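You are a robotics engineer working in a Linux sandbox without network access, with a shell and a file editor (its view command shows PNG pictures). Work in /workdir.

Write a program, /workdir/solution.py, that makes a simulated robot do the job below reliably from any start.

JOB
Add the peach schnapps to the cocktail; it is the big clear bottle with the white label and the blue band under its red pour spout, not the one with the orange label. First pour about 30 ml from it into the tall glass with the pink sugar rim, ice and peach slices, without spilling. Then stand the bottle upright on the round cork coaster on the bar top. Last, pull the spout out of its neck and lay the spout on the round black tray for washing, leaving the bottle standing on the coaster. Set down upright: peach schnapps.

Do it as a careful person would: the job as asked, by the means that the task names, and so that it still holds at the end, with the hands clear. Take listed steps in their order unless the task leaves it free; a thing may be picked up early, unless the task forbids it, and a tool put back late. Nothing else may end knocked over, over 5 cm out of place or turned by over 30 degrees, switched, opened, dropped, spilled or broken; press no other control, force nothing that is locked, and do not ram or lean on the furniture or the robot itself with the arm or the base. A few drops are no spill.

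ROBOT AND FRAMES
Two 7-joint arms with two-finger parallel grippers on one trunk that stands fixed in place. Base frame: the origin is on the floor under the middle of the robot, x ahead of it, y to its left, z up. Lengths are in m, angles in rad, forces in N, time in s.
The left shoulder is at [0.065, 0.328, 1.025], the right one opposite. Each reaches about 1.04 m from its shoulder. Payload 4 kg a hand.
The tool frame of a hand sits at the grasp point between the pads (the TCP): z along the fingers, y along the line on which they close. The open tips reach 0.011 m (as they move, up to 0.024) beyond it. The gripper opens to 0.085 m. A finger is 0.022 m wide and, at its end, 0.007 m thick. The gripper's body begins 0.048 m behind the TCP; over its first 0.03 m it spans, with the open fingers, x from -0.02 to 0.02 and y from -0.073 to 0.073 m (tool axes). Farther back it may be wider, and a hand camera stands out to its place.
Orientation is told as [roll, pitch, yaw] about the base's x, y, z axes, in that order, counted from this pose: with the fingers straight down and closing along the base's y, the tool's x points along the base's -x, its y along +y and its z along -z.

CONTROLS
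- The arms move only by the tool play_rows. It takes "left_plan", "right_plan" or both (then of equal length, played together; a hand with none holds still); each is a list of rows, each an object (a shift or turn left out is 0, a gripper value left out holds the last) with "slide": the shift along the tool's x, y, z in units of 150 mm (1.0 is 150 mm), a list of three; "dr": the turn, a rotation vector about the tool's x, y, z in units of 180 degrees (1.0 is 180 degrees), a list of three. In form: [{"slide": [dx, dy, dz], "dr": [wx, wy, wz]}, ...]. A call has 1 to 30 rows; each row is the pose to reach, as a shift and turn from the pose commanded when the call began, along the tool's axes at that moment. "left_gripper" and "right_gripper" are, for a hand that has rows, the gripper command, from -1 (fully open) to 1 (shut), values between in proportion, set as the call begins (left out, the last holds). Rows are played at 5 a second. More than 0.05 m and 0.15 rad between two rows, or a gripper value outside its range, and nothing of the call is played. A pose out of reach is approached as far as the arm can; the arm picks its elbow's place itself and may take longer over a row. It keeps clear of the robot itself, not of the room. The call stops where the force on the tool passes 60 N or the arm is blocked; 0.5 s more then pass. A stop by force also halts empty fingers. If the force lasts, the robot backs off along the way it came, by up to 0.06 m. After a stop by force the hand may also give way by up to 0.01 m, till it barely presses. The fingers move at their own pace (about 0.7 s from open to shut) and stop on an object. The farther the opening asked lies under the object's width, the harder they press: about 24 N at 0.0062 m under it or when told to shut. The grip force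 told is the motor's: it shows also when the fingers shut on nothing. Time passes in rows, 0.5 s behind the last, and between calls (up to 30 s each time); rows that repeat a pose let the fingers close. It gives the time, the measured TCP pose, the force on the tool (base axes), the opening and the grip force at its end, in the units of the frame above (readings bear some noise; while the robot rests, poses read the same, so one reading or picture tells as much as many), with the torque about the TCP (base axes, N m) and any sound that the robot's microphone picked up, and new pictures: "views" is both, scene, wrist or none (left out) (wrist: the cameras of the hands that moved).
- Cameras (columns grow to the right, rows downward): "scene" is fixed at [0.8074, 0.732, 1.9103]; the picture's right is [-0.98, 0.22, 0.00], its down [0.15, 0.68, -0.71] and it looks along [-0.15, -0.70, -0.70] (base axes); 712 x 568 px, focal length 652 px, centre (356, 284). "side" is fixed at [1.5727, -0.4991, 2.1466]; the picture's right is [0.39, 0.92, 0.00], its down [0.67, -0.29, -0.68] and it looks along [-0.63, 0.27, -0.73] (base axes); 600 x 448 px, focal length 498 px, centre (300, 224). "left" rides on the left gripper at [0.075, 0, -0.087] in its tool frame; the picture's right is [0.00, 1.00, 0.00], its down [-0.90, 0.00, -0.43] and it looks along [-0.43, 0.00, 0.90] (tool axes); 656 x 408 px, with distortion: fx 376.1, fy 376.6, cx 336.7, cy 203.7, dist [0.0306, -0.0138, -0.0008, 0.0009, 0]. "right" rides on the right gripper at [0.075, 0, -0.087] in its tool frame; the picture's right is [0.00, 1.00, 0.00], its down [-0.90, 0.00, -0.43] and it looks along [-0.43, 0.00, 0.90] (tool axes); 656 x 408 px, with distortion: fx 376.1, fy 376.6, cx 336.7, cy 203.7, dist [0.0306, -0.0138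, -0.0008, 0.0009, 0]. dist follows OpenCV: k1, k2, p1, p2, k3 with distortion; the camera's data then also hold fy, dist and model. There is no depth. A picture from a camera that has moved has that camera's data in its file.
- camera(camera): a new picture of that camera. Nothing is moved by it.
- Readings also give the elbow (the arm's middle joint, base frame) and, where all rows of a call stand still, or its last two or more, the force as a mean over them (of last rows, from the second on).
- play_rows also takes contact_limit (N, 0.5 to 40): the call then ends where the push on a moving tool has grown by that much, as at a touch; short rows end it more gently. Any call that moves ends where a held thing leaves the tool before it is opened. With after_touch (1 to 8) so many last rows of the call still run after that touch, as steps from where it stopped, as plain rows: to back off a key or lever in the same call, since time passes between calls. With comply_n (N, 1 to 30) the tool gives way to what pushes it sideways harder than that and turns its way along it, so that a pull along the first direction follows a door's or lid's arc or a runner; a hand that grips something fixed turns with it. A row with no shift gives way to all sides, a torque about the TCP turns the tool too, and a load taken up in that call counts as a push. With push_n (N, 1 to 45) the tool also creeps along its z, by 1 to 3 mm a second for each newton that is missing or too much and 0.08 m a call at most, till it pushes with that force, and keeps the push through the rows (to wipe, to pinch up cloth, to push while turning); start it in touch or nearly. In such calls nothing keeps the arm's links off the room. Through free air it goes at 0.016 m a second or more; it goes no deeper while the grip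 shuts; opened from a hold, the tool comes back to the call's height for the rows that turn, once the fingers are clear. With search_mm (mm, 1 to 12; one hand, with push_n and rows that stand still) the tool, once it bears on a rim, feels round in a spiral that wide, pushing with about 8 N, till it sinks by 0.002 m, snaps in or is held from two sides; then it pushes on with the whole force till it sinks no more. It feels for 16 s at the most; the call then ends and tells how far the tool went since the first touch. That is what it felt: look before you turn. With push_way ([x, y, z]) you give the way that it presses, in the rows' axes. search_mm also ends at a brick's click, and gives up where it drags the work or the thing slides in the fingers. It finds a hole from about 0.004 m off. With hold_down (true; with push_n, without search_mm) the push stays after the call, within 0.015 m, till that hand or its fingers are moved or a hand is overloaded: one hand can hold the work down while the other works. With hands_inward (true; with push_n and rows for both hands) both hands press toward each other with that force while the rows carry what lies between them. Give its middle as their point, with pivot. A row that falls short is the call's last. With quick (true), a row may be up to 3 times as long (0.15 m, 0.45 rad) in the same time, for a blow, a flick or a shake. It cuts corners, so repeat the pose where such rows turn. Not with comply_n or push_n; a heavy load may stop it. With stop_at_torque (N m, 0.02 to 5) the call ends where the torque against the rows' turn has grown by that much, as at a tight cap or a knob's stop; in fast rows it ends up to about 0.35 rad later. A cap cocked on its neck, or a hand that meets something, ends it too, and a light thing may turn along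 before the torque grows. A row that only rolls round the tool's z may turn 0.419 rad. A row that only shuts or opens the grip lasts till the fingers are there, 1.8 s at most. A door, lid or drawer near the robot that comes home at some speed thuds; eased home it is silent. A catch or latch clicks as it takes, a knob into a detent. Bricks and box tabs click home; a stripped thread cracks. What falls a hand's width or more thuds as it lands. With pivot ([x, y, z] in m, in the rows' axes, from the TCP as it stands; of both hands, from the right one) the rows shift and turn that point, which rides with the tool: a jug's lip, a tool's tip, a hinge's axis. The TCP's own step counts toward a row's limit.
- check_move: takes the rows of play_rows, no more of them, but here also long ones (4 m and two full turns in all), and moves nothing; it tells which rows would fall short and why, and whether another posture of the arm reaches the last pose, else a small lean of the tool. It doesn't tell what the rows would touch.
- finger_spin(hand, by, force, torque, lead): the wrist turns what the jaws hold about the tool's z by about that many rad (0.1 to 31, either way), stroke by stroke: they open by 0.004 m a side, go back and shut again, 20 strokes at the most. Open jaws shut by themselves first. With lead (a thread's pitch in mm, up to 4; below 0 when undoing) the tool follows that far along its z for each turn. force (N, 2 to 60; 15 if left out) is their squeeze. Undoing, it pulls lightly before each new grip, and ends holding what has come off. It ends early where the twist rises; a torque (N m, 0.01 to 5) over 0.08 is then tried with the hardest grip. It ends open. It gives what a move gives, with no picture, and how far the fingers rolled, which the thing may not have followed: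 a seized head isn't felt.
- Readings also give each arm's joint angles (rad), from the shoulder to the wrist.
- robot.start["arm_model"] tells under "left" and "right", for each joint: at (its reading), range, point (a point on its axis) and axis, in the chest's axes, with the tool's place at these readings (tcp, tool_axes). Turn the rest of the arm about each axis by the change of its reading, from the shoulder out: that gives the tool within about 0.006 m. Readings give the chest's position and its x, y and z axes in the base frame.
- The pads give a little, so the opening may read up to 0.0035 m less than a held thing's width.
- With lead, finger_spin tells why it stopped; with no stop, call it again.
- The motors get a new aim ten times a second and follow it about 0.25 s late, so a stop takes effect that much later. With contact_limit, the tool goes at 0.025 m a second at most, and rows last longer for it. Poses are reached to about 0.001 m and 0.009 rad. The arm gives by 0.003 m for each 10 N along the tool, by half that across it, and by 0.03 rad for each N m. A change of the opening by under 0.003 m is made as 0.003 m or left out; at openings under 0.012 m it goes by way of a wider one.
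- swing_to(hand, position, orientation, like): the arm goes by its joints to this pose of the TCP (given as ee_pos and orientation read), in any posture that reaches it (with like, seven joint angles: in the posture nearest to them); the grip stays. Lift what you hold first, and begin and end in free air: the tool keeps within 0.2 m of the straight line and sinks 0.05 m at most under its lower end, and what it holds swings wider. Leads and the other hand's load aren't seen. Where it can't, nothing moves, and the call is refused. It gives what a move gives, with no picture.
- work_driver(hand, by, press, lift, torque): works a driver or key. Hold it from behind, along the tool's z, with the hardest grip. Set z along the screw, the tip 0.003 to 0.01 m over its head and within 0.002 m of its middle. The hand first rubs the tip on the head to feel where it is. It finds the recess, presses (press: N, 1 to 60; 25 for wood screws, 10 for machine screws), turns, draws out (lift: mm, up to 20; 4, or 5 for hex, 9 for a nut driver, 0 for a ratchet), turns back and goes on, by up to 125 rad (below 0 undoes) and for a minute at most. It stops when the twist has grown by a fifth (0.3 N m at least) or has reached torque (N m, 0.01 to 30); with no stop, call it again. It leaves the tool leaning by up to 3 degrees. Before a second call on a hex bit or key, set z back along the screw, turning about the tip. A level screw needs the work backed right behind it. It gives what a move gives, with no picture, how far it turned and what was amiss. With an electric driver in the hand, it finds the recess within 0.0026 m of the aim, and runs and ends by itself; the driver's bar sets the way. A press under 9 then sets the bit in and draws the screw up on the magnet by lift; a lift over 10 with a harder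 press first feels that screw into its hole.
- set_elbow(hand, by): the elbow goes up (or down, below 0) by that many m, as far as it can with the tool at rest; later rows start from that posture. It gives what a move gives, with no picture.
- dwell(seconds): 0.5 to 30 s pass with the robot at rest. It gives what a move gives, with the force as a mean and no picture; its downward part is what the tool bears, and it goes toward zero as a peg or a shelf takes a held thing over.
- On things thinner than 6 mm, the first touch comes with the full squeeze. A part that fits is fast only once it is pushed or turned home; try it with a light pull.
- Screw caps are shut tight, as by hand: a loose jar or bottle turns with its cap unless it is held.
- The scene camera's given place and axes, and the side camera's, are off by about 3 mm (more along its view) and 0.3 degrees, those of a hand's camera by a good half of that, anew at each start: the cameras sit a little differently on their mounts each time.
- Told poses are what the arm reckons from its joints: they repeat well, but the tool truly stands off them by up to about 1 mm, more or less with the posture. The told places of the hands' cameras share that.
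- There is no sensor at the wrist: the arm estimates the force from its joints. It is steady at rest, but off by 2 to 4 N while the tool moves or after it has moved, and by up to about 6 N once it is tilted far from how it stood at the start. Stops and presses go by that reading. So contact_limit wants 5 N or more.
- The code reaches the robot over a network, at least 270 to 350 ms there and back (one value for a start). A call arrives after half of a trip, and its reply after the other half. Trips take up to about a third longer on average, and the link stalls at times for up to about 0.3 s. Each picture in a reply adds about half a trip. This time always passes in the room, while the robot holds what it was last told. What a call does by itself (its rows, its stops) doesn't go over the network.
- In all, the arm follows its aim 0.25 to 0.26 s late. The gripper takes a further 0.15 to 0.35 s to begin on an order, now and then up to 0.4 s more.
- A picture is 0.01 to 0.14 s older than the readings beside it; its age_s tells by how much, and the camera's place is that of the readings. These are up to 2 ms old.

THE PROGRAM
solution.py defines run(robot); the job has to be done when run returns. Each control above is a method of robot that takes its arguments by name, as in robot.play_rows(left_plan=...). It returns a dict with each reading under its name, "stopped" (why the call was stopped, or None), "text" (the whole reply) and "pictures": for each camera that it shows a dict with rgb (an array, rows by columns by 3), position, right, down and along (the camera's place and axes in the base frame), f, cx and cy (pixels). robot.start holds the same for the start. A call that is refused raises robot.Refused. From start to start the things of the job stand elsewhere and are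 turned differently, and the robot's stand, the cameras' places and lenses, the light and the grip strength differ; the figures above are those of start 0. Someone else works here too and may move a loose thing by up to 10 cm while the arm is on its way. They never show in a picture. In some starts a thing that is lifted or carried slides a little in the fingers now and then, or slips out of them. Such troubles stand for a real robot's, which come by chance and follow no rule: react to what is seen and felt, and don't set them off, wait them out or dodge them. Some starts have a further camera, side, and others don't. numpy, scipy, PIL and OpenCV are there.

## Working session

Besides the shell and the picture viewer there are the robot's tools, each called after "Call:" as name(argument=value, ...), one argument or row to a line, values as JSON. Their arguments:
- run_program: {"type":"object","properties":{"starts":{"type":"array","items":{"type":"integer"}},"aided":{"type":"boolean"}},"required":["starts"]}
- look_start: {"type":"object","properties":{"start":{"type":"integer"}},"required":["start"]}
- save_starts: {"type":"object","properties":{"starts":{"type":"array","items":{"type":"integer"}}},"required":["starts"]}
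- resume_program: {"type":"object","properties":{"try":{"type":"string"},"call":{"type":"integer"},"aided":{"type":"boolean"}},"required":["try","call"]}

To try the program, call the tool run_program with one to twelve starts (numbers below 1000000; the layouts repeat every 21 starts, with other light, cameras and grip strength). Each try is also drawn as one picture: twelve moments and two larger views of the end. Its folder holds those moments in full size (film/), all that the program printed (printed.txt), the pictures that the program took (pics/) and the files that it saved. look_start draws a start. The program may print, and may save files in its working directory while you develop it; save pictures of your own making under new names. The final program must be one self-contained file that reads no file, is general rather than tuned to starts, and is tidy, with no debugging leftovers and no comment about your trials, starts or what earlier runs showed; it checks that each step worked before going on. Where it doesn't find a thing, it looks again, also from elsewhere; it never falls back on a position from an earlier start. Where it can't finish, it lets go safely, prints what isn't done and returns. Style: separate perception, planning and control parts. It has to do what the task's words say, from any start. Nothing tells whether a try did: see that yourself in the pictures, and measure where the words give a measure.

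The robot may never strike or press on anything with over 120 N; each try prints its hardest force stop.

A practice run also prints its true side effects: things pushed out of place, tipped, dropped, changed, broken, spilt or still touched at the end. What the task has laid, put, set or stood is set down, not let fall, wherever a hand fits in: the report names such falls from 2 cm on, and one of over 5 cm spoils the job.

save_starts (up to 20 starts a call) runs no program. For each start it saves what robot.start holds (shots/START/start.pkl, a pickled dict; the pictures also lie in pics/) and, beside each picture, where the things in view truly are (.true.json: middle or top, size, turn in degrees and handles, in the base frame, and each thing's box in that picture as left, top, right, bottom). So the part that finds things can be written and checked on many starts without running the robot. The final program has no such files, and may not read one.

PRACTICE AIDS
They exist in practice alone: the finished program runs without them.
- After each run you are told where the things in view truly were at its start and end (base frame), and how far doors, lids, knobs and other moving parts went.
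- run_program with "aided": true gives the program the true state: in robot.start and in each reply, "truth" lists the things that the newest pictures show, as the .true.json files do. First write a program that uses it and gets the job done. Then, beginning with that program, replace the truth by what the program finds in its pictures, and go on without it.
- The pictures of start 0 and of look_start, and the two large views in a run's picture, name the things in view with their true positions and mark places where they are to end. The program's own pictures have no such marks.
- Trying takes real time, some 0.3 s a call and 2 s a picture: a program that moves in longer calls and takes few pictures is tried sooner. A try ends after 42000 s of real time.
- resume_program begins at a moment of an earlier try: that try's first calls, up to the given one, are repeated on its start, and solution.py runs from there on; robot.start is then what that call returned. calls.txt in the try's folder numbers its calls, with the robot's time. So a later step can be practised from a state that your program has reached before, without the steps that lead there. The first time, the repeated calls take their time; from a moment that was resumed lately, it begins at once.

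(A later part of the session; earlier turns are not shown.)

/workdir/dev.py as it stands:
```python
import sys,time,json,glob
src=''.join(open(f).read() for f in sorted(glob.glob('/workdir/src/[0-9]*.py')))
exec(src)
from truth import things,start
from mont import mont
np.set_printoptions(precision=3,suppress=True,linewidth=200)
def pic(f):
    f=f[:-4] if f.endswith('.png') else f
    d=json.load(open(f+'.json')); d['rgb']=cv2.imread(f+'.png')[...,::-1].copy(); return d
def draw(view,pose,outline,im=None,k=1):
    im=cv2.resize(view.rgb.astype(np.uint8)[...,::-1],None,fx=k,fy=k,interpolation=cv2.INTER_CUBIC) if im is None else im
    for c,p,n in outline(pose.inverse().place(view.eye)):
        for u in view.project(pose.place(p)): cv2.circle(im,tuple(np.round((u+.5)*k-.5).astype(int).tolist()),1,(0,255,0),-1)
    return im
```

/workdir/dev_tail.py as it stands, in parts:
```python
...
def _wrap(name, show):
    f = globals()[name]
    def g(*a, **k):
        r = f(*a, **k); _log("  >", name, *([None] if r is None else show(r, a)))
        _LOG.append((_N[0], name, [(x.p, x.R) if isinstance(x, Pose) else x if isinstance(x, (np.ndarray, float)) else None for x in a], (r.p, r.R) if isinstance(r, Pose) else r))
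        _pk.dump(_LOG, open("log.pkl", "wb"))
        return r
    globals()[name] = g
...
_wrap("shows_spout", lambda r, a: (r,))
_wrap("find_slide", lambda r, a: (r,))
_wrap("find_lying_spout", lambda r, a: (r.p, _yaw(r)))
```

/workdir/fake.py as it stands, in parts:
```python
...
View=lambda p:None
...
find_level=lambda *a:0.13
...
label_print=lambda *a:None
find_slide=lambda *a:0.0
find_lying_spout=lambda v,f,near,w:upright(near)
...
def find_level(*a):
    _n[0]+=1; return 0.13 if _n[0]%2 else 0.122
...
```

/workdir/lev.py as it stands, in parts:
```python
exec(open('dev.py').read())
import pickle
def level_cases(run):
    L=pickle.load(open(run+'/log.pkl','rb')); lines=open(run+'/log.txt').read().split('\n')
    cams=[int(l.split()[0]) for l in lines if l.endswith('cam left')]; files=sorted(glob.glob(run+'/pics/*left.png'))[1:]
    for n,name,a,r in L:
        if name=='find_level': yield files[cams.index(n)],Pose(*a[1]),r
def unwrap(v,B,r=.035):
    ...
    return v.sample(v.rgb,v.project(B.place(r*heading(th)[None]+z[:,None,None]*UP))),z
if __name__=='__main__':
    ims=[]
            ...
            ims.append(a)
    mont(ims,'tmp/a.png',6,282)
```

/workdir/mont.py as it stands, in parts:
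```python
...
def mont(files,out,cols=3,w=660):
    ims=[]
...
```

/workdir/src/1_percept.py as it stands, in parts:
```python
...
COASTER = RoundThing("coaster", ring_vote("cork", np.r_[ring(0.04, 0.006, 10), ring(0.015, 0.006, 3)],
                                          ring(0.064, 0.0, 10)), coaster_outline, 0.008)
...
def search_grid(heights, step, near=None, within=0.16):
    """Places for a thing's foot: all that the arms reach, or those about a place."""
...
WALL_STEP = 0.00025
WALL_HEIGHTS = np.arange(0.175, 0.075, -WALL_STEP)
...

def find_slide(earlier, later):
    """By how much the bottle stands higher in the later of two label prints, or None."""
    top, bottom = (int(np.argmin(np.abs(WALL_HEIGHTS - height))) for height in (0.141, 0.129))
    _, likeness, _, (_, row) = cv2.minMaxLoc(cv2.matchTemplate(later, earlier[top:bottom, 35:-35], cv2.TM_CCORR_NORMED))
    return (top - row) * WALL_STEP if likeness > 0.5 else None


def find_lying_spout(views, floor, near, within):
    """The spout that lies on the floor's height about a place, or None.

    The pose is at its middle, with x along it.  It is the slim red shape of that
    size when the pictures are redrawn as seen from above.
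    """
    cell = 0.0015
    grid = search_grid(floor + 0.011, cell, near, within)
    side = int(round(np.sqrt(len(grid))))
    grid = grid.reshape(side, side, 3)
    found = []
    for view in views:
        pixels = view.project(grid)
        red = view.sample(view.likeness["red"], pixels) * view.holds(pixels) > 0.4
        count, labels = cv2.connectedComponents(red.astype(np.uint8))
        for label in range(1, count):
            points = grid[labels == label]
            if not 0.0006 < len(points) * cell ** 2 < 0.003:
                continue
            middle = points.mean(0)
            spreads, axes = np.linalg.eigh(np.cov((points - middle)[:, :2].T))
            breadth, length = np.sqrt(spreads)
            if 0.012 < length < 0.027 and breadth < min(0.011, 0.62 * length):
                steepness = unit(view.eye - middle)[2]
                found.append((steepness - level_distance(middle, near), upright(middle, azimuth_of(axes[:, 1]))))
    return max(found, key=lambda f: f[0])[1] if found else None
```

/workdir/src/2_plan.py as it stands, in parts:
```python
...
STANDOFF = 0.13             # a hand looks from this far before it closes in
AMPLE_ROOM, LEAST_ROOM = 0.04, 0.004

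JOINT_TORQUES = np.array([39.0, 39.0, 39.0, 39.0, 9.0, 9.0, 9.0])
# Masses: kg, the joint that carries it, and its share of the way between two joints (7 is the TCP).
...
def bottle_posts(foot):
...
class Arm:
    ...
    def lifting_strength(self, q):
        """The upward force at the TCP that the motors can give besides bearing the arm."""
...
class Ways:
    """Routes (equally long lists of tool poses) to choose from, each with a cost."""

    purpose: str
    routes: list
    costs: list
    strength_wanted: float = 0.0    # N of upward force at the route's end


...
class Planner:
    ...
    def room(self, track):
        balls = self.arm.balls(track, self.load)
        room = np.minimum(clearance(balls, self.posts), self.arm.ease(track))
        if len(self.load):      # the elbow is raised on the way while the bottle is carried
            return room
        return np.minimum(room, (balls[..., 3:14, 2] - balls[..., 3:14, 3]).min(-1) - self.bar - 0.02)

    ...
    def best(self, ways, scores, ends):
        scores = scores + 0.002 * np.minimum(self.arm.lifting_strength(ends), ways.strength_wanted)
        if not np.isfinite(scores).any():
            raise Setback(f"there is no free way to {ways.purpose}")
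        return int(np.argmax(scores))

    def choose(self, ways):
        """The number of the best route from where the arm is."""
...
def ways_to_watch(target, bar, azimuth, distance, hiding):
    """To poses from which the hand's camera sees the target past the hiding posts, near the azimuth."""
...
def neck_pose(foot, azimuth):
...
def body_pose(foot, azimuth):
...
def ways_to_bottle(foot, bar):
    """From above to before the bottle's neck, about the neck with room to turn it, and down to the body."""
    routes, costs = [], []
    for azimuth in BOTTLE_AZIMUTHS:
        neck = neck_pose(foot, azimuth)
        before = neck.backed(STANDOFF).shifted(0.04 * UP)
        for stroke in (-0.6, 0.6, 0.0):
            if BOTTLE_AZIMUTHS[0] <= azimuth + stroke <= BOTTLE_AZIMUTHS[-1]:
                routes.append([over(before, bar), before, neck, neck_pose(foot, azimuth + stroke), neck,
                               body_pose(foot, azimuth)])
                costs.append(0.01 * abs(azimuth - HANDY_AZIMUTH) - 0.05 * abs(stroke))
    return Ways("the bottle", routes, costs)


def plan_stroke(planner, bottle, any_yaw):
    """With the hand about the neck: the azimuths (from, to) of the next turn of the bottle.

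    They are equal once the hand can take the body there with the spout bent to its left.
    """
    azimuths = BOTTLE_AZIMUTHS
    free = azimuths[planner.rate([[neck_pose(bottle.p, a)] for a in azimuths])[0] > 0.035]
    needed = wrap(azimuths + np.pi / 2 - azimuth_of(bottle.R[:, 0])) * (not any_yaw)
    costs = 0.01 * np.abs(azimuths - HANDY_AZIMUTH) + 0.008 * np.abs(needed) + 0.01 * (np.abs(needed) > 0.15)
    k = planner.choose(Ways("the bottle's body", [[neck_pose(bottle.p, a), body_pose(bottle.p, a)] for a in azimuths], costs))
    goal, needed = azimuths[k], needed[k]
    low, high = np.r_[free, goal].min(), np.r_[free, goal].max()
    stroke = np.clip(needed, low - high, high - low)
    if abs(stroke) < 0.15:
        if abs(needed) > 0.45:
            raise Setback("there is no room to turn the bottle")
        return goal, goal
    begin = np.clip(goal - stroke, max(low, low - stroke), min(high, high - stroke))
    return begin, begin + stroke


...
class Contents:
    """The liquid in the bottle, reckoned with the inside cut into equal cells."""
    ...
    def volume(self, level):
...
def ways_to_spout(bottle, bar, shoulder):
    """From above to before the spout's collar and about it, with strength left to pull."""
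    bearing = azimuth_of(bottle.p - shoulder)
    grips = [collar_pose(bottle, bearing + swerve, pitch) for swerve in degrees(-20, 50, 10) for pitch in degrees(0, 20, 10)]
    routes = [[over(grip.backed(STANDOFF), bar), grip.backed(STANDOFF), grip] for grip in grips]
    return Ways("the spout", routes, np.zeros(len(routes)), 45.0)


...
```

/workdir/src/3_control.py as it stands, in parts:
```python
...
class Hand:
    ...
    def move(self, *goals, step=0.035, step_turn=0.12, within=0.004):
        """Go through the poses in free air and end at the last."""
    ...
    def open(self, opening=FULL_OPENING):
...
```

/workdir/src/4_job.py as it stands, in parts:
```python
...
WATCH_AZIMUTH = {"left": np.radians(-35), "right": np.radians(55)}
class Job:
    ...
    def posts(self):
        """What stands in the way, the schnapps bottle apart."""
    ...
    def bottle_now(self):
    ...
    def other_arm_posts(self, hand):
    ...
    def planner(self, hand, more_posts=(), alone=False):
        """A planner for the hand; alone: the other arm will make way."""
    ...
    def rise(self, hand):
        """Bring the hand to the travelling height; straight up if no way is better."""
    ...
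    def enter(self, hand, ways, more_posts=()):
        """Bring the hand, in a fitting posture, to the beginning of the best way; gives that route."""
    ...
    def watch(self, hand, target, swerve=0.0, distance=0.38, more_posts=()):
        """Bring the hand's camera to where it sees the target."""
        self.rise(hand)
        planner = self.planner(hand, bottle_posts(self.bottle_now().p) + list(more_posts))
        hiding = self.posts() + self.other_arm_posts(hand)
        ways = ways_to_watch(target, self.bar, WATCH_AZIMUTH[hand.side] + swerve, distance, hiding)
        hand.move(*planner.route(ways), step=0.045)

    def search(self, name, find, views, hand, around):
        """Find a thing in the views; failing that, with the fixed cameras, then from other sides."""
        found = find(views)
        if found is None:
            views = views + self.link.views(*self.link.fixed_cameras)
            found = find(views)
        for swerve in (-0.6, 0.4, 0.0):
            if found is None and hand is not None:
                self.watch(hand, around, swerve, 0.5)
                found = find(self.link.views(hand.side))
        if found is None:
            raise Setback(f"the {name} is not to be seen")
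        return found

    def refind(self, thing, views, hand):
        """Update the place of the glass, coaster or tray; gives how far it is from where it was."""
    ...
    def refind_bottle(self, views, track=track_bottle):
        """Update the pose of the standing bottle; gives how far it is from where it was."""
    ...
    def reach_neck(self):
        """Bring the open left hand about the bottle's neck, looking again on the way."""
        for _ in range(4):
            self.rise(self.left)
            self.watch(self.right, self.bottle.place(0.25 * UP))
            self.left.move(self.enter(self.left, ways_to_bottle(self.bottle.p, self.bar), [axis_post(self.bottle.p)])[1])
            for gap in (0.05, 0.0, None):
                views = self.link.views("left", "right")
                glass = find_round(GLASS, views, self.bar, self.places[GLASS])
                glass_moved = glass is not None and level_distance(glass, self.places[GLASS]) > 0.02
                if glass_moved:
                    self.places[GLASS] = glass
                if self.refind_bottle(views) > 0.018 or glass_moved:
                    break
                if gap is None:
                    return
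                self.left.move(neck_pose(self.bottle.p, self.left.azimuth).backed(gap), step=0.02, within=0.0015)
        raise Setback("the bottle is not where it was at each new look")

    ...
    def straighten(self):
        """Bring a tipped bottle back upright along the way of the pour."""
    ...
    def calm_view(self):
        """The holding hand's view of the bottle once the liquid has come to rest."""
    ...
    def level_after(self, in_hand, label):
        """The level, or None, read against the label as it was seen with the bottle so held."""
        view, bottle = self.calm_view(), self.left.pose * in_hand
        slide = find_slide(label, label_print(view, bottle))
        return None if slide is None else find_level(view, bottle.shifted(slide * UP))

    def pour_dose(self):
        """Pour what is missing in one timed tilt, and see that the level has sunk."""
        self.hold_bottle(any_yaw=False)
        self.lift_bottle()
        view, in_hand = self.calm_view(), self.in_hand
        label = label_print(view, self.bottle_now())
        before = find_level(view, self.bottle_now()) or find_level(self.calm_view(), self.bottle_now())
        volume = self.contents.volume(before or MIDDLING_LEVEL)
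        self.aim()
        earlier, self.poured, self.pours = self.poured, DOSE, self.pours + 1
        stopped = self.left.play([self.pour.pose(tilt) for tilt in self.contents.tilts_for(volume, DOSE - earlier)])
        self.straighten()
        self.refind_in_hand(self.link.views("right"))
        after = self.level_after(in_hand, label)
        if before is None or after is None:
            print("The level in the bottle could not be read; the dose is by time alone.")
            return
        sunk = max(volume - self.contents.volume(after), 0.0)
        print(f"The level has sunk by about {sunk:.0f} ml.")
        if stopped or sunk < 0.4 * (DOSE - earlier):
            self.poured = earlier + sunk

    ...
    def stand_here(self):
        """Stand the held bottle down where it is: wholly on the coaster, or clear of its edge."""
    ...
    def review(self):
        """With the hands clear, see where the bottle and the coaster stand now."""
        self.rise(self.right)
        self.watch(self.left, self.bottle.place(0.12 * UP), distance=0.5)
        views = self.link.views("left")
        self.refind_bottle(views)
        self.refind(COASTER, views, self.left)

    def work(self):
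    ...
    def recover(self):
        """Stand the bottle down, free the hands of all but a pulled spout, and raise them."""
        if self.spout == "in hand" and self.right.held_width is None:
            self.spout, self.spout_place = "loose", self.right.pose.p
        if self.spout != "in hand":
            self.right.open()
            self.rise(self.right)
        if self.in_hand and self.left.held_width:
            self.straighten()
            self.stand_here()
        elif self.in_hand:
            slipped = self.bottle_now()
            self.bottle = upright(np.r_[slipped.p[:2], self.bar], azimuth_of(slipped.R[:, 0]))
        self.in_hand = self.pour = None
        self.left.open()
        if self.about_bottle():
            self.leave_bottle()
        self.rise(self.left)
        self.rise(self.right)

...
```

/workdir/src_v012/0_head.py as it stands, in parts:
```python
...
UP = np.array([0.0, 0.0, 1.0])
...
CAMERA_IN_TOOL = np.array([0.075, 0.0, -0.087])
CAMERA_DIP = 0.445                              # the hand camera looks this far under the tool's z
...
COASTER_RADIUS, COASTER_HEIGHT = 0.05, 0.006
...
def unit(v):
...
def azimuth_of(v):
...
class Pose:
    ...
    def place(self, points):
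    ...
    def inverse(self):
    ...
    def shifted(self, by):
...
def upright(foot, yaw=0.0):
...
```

```bash
cd /workdir && cat > lev4.py <<'E'
exec(open('lev.py').read().split("if __name__")[0])
ims=[]
for run in sys.argv[1:]:
    lines=open(run+'/log.txt').read().split('\n')
    cams=[int(l.split()[0]) for l in lines if l.endswith('cam left')]; files=sorted(glob.glob(run+'/pics/*left.png'))[1:]
    for n in [int(l.split()[0])+1 for l in lines if ' dwell ' in l]:
        ims.append(cv2.imread(files[cams.index(n)])[150:,130:530])
mont(ims,'tmp/a.png',4,400)
E
python3 lev4.py runs/013_start5[289] runs/013_start53; grep -E "fit_held" runs/013_start5[289]/log.txt | cut -c15-150
```

```text
52/log.txt:  > fit_held_bottle [-0.1213, 0.0, 0.0006] axis [1.0, -0.0002, 0.0064] spout [-0.0009, -0.9928, 0.12]
52/log.txt:  > fit_held_bottle [-0.1212, 0.0, 0.0018] axis [1.0, -0.0002, 0.0046] spout [-0.0006, -0.9955, 0.0946]
52/log.txt:  > fit_held_bottle [-0.1251, 0.0, 0.0025] axis [1.0, -0.0002, 0.0016] spout [-0.0003, -0.9953, 0.0964]
52/log.txt:  > fit_held_bottle [-0.1249, 0.0, 0.002] axis [1.0, -0.0002, 0.0045] spout [-0.0006, -0.9945, 0.1047]
52/log.txt:  > fit_held_bottle [-0.1226, 0.0, 0.0022] axis [1.0, -0.0002, 0.0057] spout [-0.0007, -0.996, 0.0897]
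52/log.txt:  > fit_held_bottle [-0.1182, 0.0, -0.002] axis [0.9997, 0.0004, 0.0235] spout [-0.0015, -0.997, 0.0773]
58/log.txt:  > fit_held_bottle [-0.1216, 0.0, 0.0006] axis [1.0, -0.0002, 0.0007] spout [-0.0002, -0.9989, 0.0459]
58/log.txt:  > fit_held_bottle [-0.1215, 0.0, 0.001] axis [1.0, -0.0002, 0.0005] spout [-0.0002, -0.9998, 0.021]
58/log.txt:  > fit_held_bottle [-0.1212, 0.0, 0.0014] axis [1.0, -0.0002, -0.0006] spout [-0.0002, -0.9999, 0.014]
58/log.txt:  > fit_held_bottle [-0.1252, 0.0, 0.0009] axis [1.0, -0.0002, 0.0057] spout [-0.0001, -1.0, -0.0056]
58/log.txt:  > fit_held_bottle [-0.1263, 0.0, 0.0015] axis [1.0, -0.0002, 0.0039] spout [-0.0001, -0.9999, -0.0145]
58/log.txt:  > fit_held_bottle [-0.1228, 0.0, 0.0003] axis [1.0, -0.0026, -0.0003] spout [-0.0026, -0.9997, -0.0238]
59/log.txt:  > fit_held_bottle [-0.122, 0.0, 0.0002] axis [1.0, -0.0017, 0.0034] spout [-0.002, -0.9945, 0.105]
59/log.txt:  > fit_held_bottle [-0.1221, 0.0, 0.0006] axis [1.0, -0.0017, -0.0009] spout [-0.0016, -0.9963, 0.0857]
59/log.txt:  > fit_held_bottle [-0.1228, 0.0, -0.0001] axis [1.0, -0.0017, 0.0031] spout [-0.002, -0.996, 0.0891]
59/log.txt:  > fit_held_bottle [-0.1246, 0.0, -0.0031] axis [0.9997, -0.0017, 0.0242] spout [-0.0039, -0.996, 0.0895]
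59/log.txt:  > fit_held_bottle [-0.1308, 0.0, -0.0021] axis [0.9999, -0.0017, 0.017] spout [-0.0031, -0.9967, 0.081]
59/log.txt:  > fit_held_bottle [-0.1236, 0.0, 0.0034] axis [0.9997, 0.0009, -0.0232] spout [0.0025, -0.9978, 0.066]
```

View /workdir/tmp/a.png

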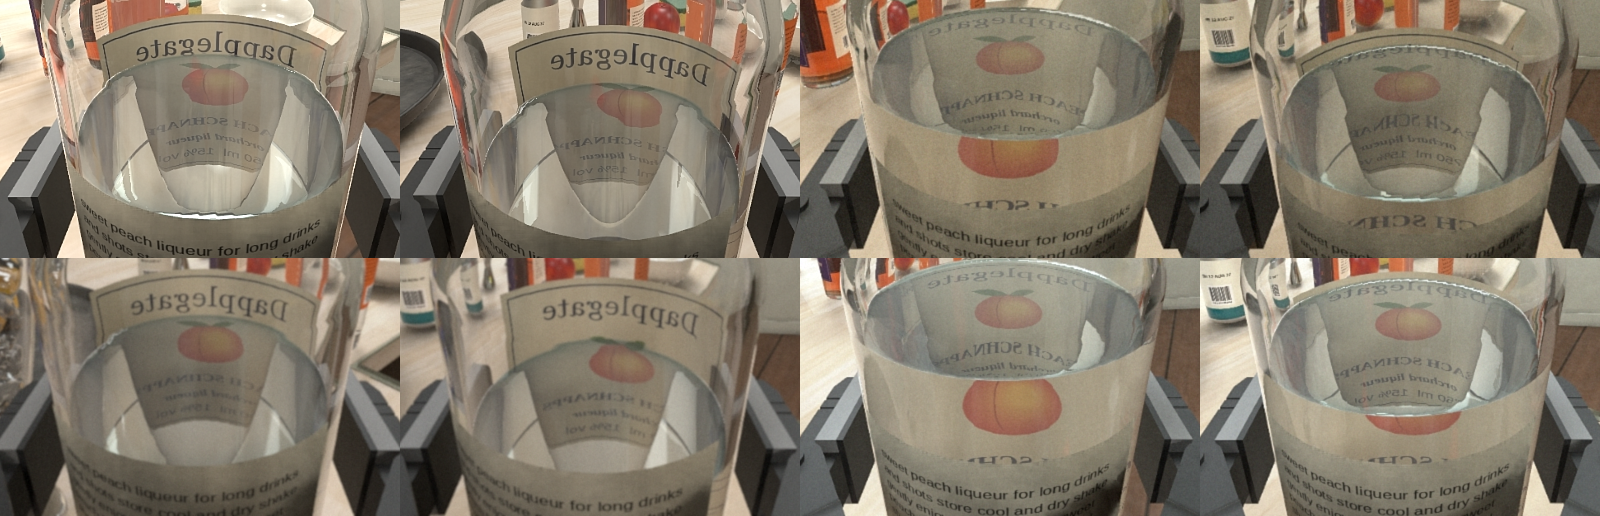

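```bash
cd /workdir && python3 - <<'E'
exec(open('/dev/stdin').read()) if 0 else None
open('ed.py','w').write('''
def sub(p,a,b,n=1):
    s=open(p).read(); assert s.count(a)>=1,(p,a); assert n!=1 or s.count(a)==1,(p,a,s.count(a)); open(p,'w').write(s.replace(a,b))
def block(p,a,b,new):
    s=open(p).read(); i=s.index(a); j=s.index(b,i) if b else len(s); open(p,'w').write(s[:i]+new+s[j:])
H,PE,PL,CO,JO=['/workdir/src/'+f for f in ('0_head.py','1_percept.py','2_plan.py','3_control.py','4_job.py')]
''')
from ed import *
block(PE,'def find_slide(','def find_lying_spout','''def track_label(view, bottle, label):
    """The held bottle's pose, near the given one, in which its label shows as it did before; or None."""
    def overlay(image, patch):
        return cv2.matchTemplate(image.astype(np.float32), patch.astype(np.float32), cv2.TM_CCORR)

    top, bottom = (int(np.argmin(np.abs(WALL_HEIGHTS - height))) for height in (0.14, 0.126))
    patch = label[top:bottom, 35:-35]
    side = unit(np.cross(UP, view.eye - bottle.p))
    matches = []
    for by in np.linspace(-0.005, 0.005, 9):
        now = label_print(view, bottle.shifted(by * side))
        shared = np.maximum(overlay(now != 0, patch ** 2), 0.3 * (patch ** 2).sum())
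        _, likeness, _, (_, row) = cv2.minMaxLoc(overlay(now, patch) / np.sqrt(shared * np.abs(overlay(now ** 2, patch != 0)) + 1e-3))
        matches.append((likeness, by * side + (top - row) * WALL_STEP * UP))
    likeness, shift = max(matches, key=lambda match: match[0])
    return bottle.shifted(shift) if likeness > 0.55 else None


''')
block(JO,'        view, bottle = self.calm_view(), self.left.pose * in_hand','    def pour_dose','''        view = self.calm_view()
        bottle = track_label(view, self.left.pose * in_hand, label)
        return bottle and find_level(view, bottle)

''')
sub('dev_tail.py','_wrap("find_slide", lambda r, a: (r,))','_wrap("track_label", lambda r, a: (r.p - a[1].p,))')
sub('fake.py','find_slide=lambda *a:0.0','track_label=lambda *a:F.B')
# strength
sub(PL,'''    strength_wanted: float = 0.0    # N of upward force at the route's end
''','''    strength_needed: float = 0.0    # N of upward force at the route's end
    strength_wanted: float = 0.0
''')
sub(PL,'''        if len(self.load):      # the elbow is raised on the way while the bottle is carried
            return room
''','''        if len(self.load):      # the elbow is raised on the way while the bottle is carried
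            return np.minimum(room, 0.015 * (self.arm.lifting_strength(track) - BOTTLE_STRENGTH + 1.5))
''')
sub(PL,'''        scores = scores + 0.002 * np.minimum(self.arm.lifting_strength(ends), ways.strength_wanted)
''','''        strength = self.arm.lifting_strength(ends)
        scores = np.where(strength < ways.strength_needed, -np.inf, scores + 0.002 * np.minimum(strength, ways.strength_wanted))
''')
sub(PL,'AMPLE_ROOM, LEAST_ROOM = 0.04, 0.004\n','AMPLE_ROOM, LEAST_ROOM = 0.04, 0.004\nBOTTLE_STRENGTH = 15.5      # N of upward force that lifts the full bottle with a margin\n')
sub(PL,'return Ways("the bottle", routes, costs)','return Ways("the bottle", routes, costs, BOTTLE_STRENGTH)')
sub(PL,'''    k = planner.choose(Ways("the bottle's body", [[neck_pose(bottle.p, a), body_pose(bottle.p, a)] for a in azimuths], costs))
''','''    routes = [[neck_pose(bottle.p, a), body_pose(bottle.p, a)] for a in azimuths]
    k = planner.choose(Ways("the bottle's body", routes, costs, BOTTLE_STRENGTH))
''')
sub(PL,'np.zeros(len(routes)), 45.0)','np.zeros(len(routes)), strength_wanted=45.0)')
block(JO,'        planner = self.planner(hand, bottle_posts(self.bottle_now().p)','    def search(','''        posts = bottle_posts(self.bottle_now().p) + list(more_posts)
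        hiding = self.posts() + self.other_arm_posts(hand)
        ways = ways_to_watch(target, self.bar, WATCH_AZIMUTH[hand.side] + swerve, distance, hiding)
        try:
            route = self.planner(hand, posts).route(ways)
        except Setback:
            route = self.enter(hand, ways, posts)
        hand.move(*route, step=0.045)

''')
sub(JO,'''        self.rise(self.right)
        self.watch(self.left, self.bottle.place(0.12 * UP), distance=0.5)
        views = self.link.views("left")
        self.refind_bottle(views)
        self.refind(COASTER, views, self.left)
''','''        self.rise(self.left)
        self.watch(self.right, self.bottle.place(0.14 * UP), distance=0.5)
        views = self.link.views("right")
        self.refind_bottle(views)
        self.refind(COASTER, views, self.right)
''')
block(JO,'        if self.in_hand and self.left.held_width:','        self.in_hand = self.pour = None','''        if self.in_hand and self.left.held_width:
            self.straighten()
            if self.bottle_now().p[2] > self.bar + COASTER_HEIGHT + 0.004:
                self.stand_here()
        if self.in_hand:
            standing = self.bottle_now()
            self.bottle = upright(np.r_[standing.p[:2], self.bar], azimuth_of(standing.R[:, 0]))
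''')
E
cat > lev3.py <<'E'
exec(open('lev.py').read().split("if __name__")[0])
C=Contents()
def tool_of(f):
    v=View(pic(f)); r,d,al=v.axes; y=r; z=-np.sin(CAMERA_DIP)*d+np.cos(CAMERA_DIP)*al; R=np.c_[np.cross(y,z),y,z]
    return Pose(v.eye-R@CAMERA_IN_TOOL,R)
_mm=cv2.minMaxLoc; S=[]
def mm(x): r=_mm(x); S.append(r[1]); return r
cv2.minMaxLoc=mm
for run in sys.argv[1:]:
    lines=open(run+'/log.txt').read().split('\n')
    cams=[int(l.split()[0]) for l in lines if l.endswith('cam left')]; files=sorted(glob.glob(run+'/pics/*left.png'))[1:]
    fs=[files[cams.index(int(l.split()[0])+1)] for l in lines if ' dwell ' in l][-2:]
    if len(fs)<2: continue
    B1=[B for f,B,r in level_cases(run) if f==fs[0]][0]; f1,f2=fs; v1,v2=View(pic(f1)),View(pic(f2))
    B=tool_of(f2)*(tool_of(f1).inverse()*B1); S.clear()
    B2=track_label(v2,B,label_print(v1,B1)); l1=find_level(v1,B1); l2=B2 and find_level(v2,B2)
    print(run[5:],'match %.2f'%max(S),'shift',B2 and np.round([1000*np.hypot(*(B2.p-B.p)[:2]),1000*(B2.p-B.p)[2]],1),'level',l1 and round(l1,4),'ml',l1 and l2 and round(C.volume(l1)-C.volume(l2)))
E
python3 lev3.py runs/011* runs/012* runs/013*
```

```text
011_start0 match 0.87 shift [ 0.  -0.2] level 0.1337 ml 25
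011_start1 match 0.82 shift [ 0.  -4.2] level 0.1392 ml 23
011_start11 match 0.85 shift [ 0. -2.] level 0.1197 ml 25
011_start15 match 0.87 shift [ 0. -3.] level 0.1267 ml 30
011_start2 match 0.94 shift [0. 0.] level 0.1152 ml 31
011_start20 match 0.94 shift [0. 0.] level 0.156 ml 27
011_start4 match 0.91 shift [0. 0.] level 0.1517 ml 29
011_start9 match 0.64 shift [ 0. -2.] level 0.1422 ml 19
012_start42 match 0.86 shift [ 0. 10.] level 0.1142 ml 35
012_start43 match 0.83 shift [ 0. -2.] level 0.1322 ml 36
012_start44 match 0.94 shift [0. 0.] level 0.1202 ml 30
012_start45 match 0.94 shift [0. 0.] level 0.1527 ml 27
012_start46 match 0.80 shift [0.  0.8] level 0.1535 ml 32
012_start47 match 0.96 shift [0. 0.] level 0.1237 ml 30
012_start48 match 0.99 shift [0. 0.] level 0.1267 ml 38
012_start49 match 0.60 shift [0. 0.] level 0.1407 ml 31
012_start50 match 0.88 shift [0.  0.2] level 0.1162 ml 35
012_start51 match 0.91 shift [ 0.  -1.2] level 0.1577 ml 31
013_start52 match 0.50 shift None level 0.1357 ml None
013_start53 match 0.96 shift [0. 0.] level 0.1585 ml 29
013_start54 match 0.96 shift [0. 0.] level 0.1455 ml 29
013_start56 match 0.92 shift [ 0.  -0.8] level 0.1352 ml 35
013_start57 match 0.91 shift [ 0.  -2.8] level 0.1555 ml 28
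013_start58 match 0.65 shift [ 0.  -6.2] level 0.154 ml 28
013_start59 match 0.49 shift None level 0.1352 ml None
013_start60 match 0.90 shift [0.  1.2] level 0.1542 ml 28
013_start61 match 0.96 shift [0. 0.] level 0.1557 ml 30
013_start62 match 0.92 shift [ 0.  -0.2] level 0.1447 ml 29
013_start69 match 0.87 shift [ 0.  -4.2] level 0.1147 ml 33
```

```bash
cd /workdir && cp src/1_percept.py tmp/p_bak.py && python3 - <<'E'
from ed import *
sub(PE,'''    side = unit(np.cross(UP, view.eye - bottle.p))
    matches = []
    for by in np.linspace(-0.005, 0.005, 9):
        now = label_print(view, bottle.shifted(by * side))
''','''    matches = []
    for shift in search_grid(0.0, 0.0012, np.zeros(2), 0.0048):
        now = label_print(view, bottle.shifted(shift))
''')
sub(PE,'by * side + (top - row)','shift + (top - row)')
E
sed -i 's/np.round(\[1000\*np.hypot(\*(B2.p-B.p)\[:2\]),1000\*(B2.p-B.p)\[2\]\],1)/np.round(1000*tool_of(f2).R.T@(B2.p-B.p),1)/' lev3.py; time python3 lev3.py runs/011* runs/012* runs/013*
```

```text
011_start0 match 0.87 shift [-0.2 -0.  -0. ] level 0.1337 ml 25
011_start1 match 0.82 shift [-4.2  0.   0. ] level 0.1392 ml 23
011_start11 match 0.85 shift [-2.  0.  0.] level 0.1197 ml 25
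011_start15 match 0.87 shift [-3.  0.  0.] level 0.1267 ml 30
011_start2 match 0.94 shift [0. 0. 0.] level 0.1152 ml 31
011_start20 match 0.94 shift [0. 0. 0.] level 0.156 ml 27
011_start4 match 0.91 shift [0. 0. 0.] level 0.1517 ml 29
011_start9 match 0.88 shift [ 0.3  0.3 -1.7] level 0.1422 ml 24
012_start42 match 0.86 shift [10.  -0.   0.1] level 0.1142 ml 35
012_start43 match 0.83 shift [-2.  0.  0.] level 0.1322 ml 36
012_start44 match 0.94 shift [0. 0. 0.] level 0.1202 ml 30
012_start45 match 0.94 shift [0. 0. 0.] level 0.1527 ml 27
012_start46 match 0.80 shift [0.8 0.  0. ] level 0.1535 ml 32
012_start47 match 0.96 shift [0. 0. 0.] level 0.1237 ml 30
012_start48 match 0.99 shift [0. 0. 0.] level 0.1267 ml 38
012_start49 match 0.60 shift [0. 0. 0.] level 0.1407 ml 31
012_start50 match 0.88 shift [ 0.2 -0.   0. ] level 0.1162 ml 35
012_start51 match 0.91 shift [-1.3  0.  -0. ] level 0.1577 ml 31
013_start52 match 0.52 shift None level 0.1357 ml None
013_start53 match 0.96 shift [0. 0. 0.] level 0.1585 ml 29
013_start54 match 0.96 shift [0. 0. 0.] level 0.1455 ml 29
013_start56 match 0.92 shift [-0.7 -0.  -0. ] level 0.1352 ml 35
013_start57 match 0.91 shift [-2.8 -0.   0. ] level 0.1555 ml 28
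013_start58 match 0.65 shift [-6.2  0.1  0. ] level 0.154 ml 28
013_start59 match 0.87 shift [ 1.5  0.6 -3.3] level 0.1352 ml 38
013_start60 match 0.90 shift [1.3 0.  0. ] level 0.1542 ml 28
013_start61 match 0.96 shift [0. 0. 0.] level 0.1557 ml 30
013_start62 match 0.92 shift [-0.3 -0.  -0. ] level 0.1447 ml 29
013_start69 match 0.87 shift [-4.2  0.  -0. ] level 0.1147 ml 33
real	0m21.164s
user	0m19.343s
sys	0m2.024s
```

```bash
cd /workdir && cat > st.py <<'E'
"""one line per try: moved things, slides, dose, touches"""
import re,glob,sys,numpy as np
for run in sys.argv[1:]:
    L=open(run+'/log.txt').read().split('\n'); P={}; out=[]; sl=[]; none=[]
    for l in L:
        m=re.match(r'  > (find_bottle|track_bottle|find_round \w+) \[([^\]]*)\]',l)
        if m:
            k=m[1].split()[-1].split('_')[-1]; p=np.array(eval(m[2]))[:2]
            if k in P and np.linalg.norm(p-P[k])>.015: out.append('%s+%.3f'%(k,np.linalg.norm(p-P[k])))
            P[k]=p
        m=re.match(r'  > fit_held_bottle \[([^,]*),',l)
        if m: sl.append(round(-1000*float(m[1])))
        if l.startswith('  >') and l.endswith('None'): none.append(l.split()[1])
    T=[(m[1],m[2],m[3]) for m in (re.match(r'(\d+) play_ (.) .* \[[^,]*,[^,]*, ([^\]]*)\] q.*stopped in',l) for l in L) if m]
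    print(run[5:],out,'strokes',sum('plan_stroke' in l for l in L)-1,'grip',min(sl or [0]),max(sl or [0]),'None:',none,'stops',' '.join(h+z[:5] for n,h,z in T[:8]))
E
python3 st.py runs/012* runs/013*
```

```text
012_start42 ['bottle+0.070'] strokes 2 grip 112 155 None: [] stops l1.106 l1.077 l1.065 r0.976
012_start43 [] strokes 2 grip 118 122 None: [] stops l1.076 r0.975
012_start44 [] strokes 0 grip 123 126 None: [] stops l1.075 r0.976
012_start45 [] strokes 1 grip 124 125 None: [] stops l1.075 r0.972
012_start46 [] strokes 1 grip 122 125 None: [] stops l1.073 r0.973
012_start47 [] strokes 1 grip 119 122 None: [] stops l1.074 r0.975
012_start48 [] strokes 5 grip 119 122 None: [] stops l1.075 r0.988
012_start49 [] strokes 1 grip 122 125 None: [] stops l1.075 r0.979
012_start50 [] strokes 0 grip 121 123 None: [] stops l1.073 r1.005
012_start51 [] strokes 2 grip 121 125 None: [] stops l1.076 r1.048
013_start52 [] strokes 1 grip 118 125 None: ['find_slide', 'track_band'] stops l1.078 l1.078 r0.977 r0.977
013_start53 [] strokes 1 grip 121 123 None: [] stops l1.074 l1.074 r0.973 r0.973
013_start54 [] strokes 0 grip 121 123 None: [] stops l1.075 l1.075 r0.974 r0.974
013_start55 [] strokes 2 grip 0 0 None: [] stops l1.067 l1.067 l1.067 l1.067 l1.067 l1.067 l1.079 l1.067
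013_start56 [] strokes 0 grip 123 130 None: ['track_band'] stops l1.080 l1.080 r0.974 r0.974
013_start57 [] strokes 0 grip 121 123 None: ['track_band'] stops l1.077 l1.077 r0.975 r0.975
013_start58 [] strokes 0 grip 121 126 None: ['find_slide', 'track_band', 'track_band'] stops l1.080 l1.080 r0.974 r0.974
013_start59 [] strokes 1 grip 122 131 None: ['find_slide'] stops l1.082 l1.082 r0.974 r0.974
013_start60 [] strokes 0 grip 122 125 None: [] stops l1.073 l1.073 r0.974 r0.974
013_start61 [] strokes 2 grip 124 127 None: [] stops l1.073 l1.073 r0.973 r0.973
013_start62 [] strokes 0 grip 120 123 None: ['track_band'] stops l1.074 l1.074 r0.981 r0.981
013_start69 [] strokes 2 grip 122 128 None: [] stops l1.080 l1.080 r0.981 r0.981
```

```bash
cd /workdir && for s in 52 56 57 58 62; do grep -B3 "track_band None" runs/013_start$s/log.txt | grep -E "cam|None" | tr '\n' ' '; echo; done; python3 - <<'E'
import glob,cv2
from mont import mont
ims=[]
for s in (52,56,57,58,62,53):
    fs=sorted(glob.glob(f'/workdir/runs/013_start{s}/pics/*left.png')); ims.append(cv2.imread(fs[-2 if s==58 else -1]))
mont(ims,'/workdir/tmp/a.png',3,520)
E
```

```text
95 cam left   > track_band None 
85 cam left   > track_band None 
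90 cam left   > track_band None 
86 cam left   > track_band None 87 cam scene 88 cam side   > track_band None 
89 cam left   > track_band None 
```

View /workdir/tmp/a.png

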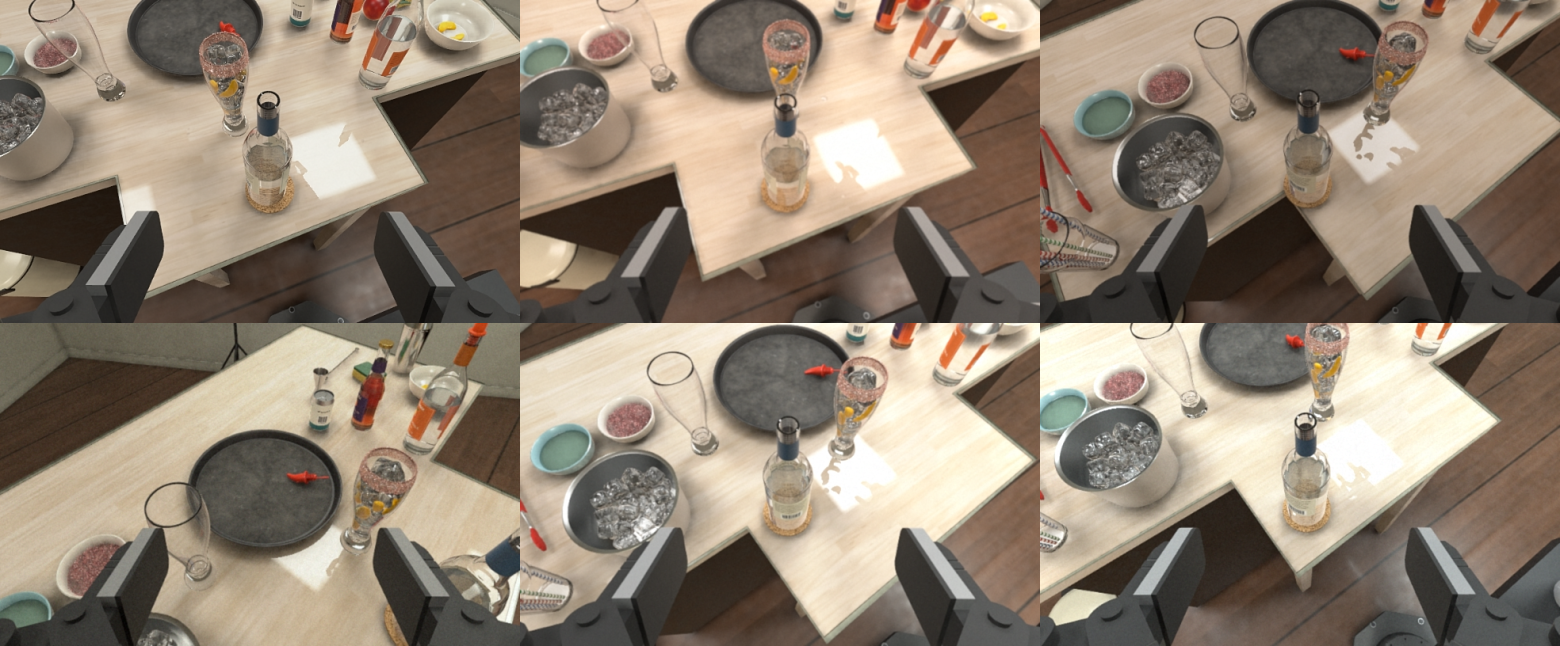

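```bash
cd /workdir && ls && wc -l src/*.py && cat build.sh && cat src/0_head.py
```

```text
__pycache__
build.sh
cam.py
cs.py
dev.py
dev_tail.py
e1.py
e2.py
e3.py
e4.py
e5.py
ed.py
fake.py
fk.sh
kin.py
lay.py
lev.py
lev2.py
lev3.py
lev4.py
lib.py
lv.py
mont.py
pics
pl.py
runs
shots
solution.py
src
src_v012
st.py
start0
t1.py
t2.py
t3.py
t4.py
t5.py
t6.py
t7.py
t8.py
t9.py
tmp
tp.py
truth.py
x1.py
x2.py
zoom.py
  128 src/0_head.py
  428 src/1_percept.py
  451 src/2_plan.py
  142 src/3_control.py
  507 src/4_job.py
 1656 total
cat src/[0-9]*.py > solution.py; for f in "$@"; do cat $f >> solution.py; done; python3 -m py_compile solution.py && wc -l solution.py
"""Pour 30 ml of peach schnapps, stand the bottle on the coaster, lay its spout on the tray.

The left hand turns, pours and holds the bottle; the right hand watches with its
camera, then pulls the spout.  Parts: geometry, perception, planning, control, job.
"""
import warnings
from dataclasses import dataclass
from functools import cached_property

import cv2
import numpy as np
from scipy.spatial.transform import Rotation

# =============================================================================
# Geometry and the sizes of the things (m; heights count from a thing's foot)
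# =============================================================================

UP = np.array([0.0, 0.0, 1.0])
TOOL_DOWN = np.diag([-1.0, 1.0, -1.0])          # tool axes at orientation [0, 0, 0]
CAMERA_IN_TOOL = np.array([0.075, 0.0, -0.087])
CAMERA_DIP = 0.445                              # the hand camera looks this far under the tool's z

# The bottle's own frame: z along its axis, x the way that the spout bends.
BODY_RADIUS, INNER_RADIUS = 0.0383, 0.035
BAND_RADIUS, BAND_LOW, BAND_HIGH = 0.0138, 0.2335, 0.2725
COLLAR_RADIUS, COLLAR_LOW, COLLAR_HIGH = 0.015, 0.2915, 0.2955
PLUG_END = 0.271
NOZZLE = np.array([[0.0, 0.299, 0.0102], [0.0, 0.306, 0.0097], [0.0008, 0.316, 0.0085],
                   [0.0027, 0.324, 0.0070], [0.0060, 0.3315, 0.0053],
                   [0.0110, 0.3395, 0.0030]])   # x, z, radius
TIP = np.array([NOZZLE[-1, 0], 0.0, NOZZLE[-1, 1]])
RIM_RADIUS, RIM_LOW, RIM_HIGH = 0.0395, 0.205, 0.226
COASTER_RADIUS, COASTER_HEIGHT = 0.05, 0.006
TRAY_RADIUS, TRAY_HEIGHT, TRAY_FLOOR = 0.175, 0.024, 0.004


class Setback(Exception):
    """A step could not be done; the message says what was seen or felt."""


class Dropped(Setback):
    """What a hand held has left it."""


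def unit(v):
    v = np.asarray(v, float)
    return v / np.maximum(np.linalg.norm(v, axis=-1, keepdims=True), 1e-9)


def wrap(angle):
    return (angle + np.pi) % (2 * np.pi) - np.pi


def heading(azimuth):
    """Level unit vector(s) at the azimuth."""
    return np.stack([np.cos(azimuth), np.sin(azimuth), 0.0 * azimuth], -1)


def azimuth_of(v):
    return float(np.arctan2(v[1], v[0]))


def level_distance(a, b):
    return float(np.hypot(a[0] - b[0], a[1] - b[1]))


def turn(axis, angle):
    """Rotation matrix (or matrices) about a unit axis."""
    x, y, z = axis
    cross = np.array([[0, -z, y], [z, 0, -x], [-y, x, 0]])
    angle = np.asarray(angle)[..., None, None]
    return np.eye(3) + np.sin(angle) * cross + (1 - np.cos(angle)) * (cross @ cross)


def ramp(x, zero, one):
    return np.clip((x - zero) / (one - zero), 0.0, 1.0)


@dataclass(frozen=True)
class Pose:
    p: np.ndarray
    R: np.ndarray

    def __mul__(self, other):
        return Pose(self.place(other.p), self.R @ other.R)

    def place(self, points):
        return self.p + np.asarray(points, float) @ self.R.T

    def inverse(self):
        return Pose(-self.R.T @ self.p, self.R.T)

    def shifted(self, by):
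        return Pose(self.p + by, self.R)

    def backed(self, by):
        """Drawn back along its own z."""
        return self.shifted(-by * self.R[:, 2])

    def turn_to(self, other):
        return Rotation.from_matrix(self.R.T @ other.R).as_rotvec()

    def path_to(self, other, step, step_turn):
        """Evenly spaced poses on the straight way to the other pose, which is the last."""
        shift, spin = other.p - self.p, self.turn_to(other)
        n = int(np.ceil(max(np.linalg.norm(shift) / step, np.linalg.norm(spin) / step_turn, 1)))
        return [Pose(self.p + shift * k / n, self.R @ Rotation.from_rotvec(spin * k / n).as_matrix())
                for k in range(1, n + 1)]


def upright(foot, yaw=0.0):
    return Pose(np.asarray(foot, float), turn(UP, yaw))


def tool_pose(point, azimuth, pitch=0.0):
    """The tool at the point, camera on top, pointing at the azimuth and down by pitch."""
    z = heading(azimuth) * np.cos(pitch) - UP * np.sin(pitch)
    y = heading(azimuth - np.pi / 2)
    return Pose(np.asarray(point, float), np.c_[np.cross(y, z), y, z])


def looking_pose(eye, target):
    """The tool pose whose camera stands at eye and looks at the target."""
    way = unit(target - eye)
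    pose = tool_pose(eye, azimuth_of(way), np.arcsin(-way[2]) - CAMERA_DIP)
    return pose.shifted(-pose.R @ CAMERA_IN_TOOL)
```

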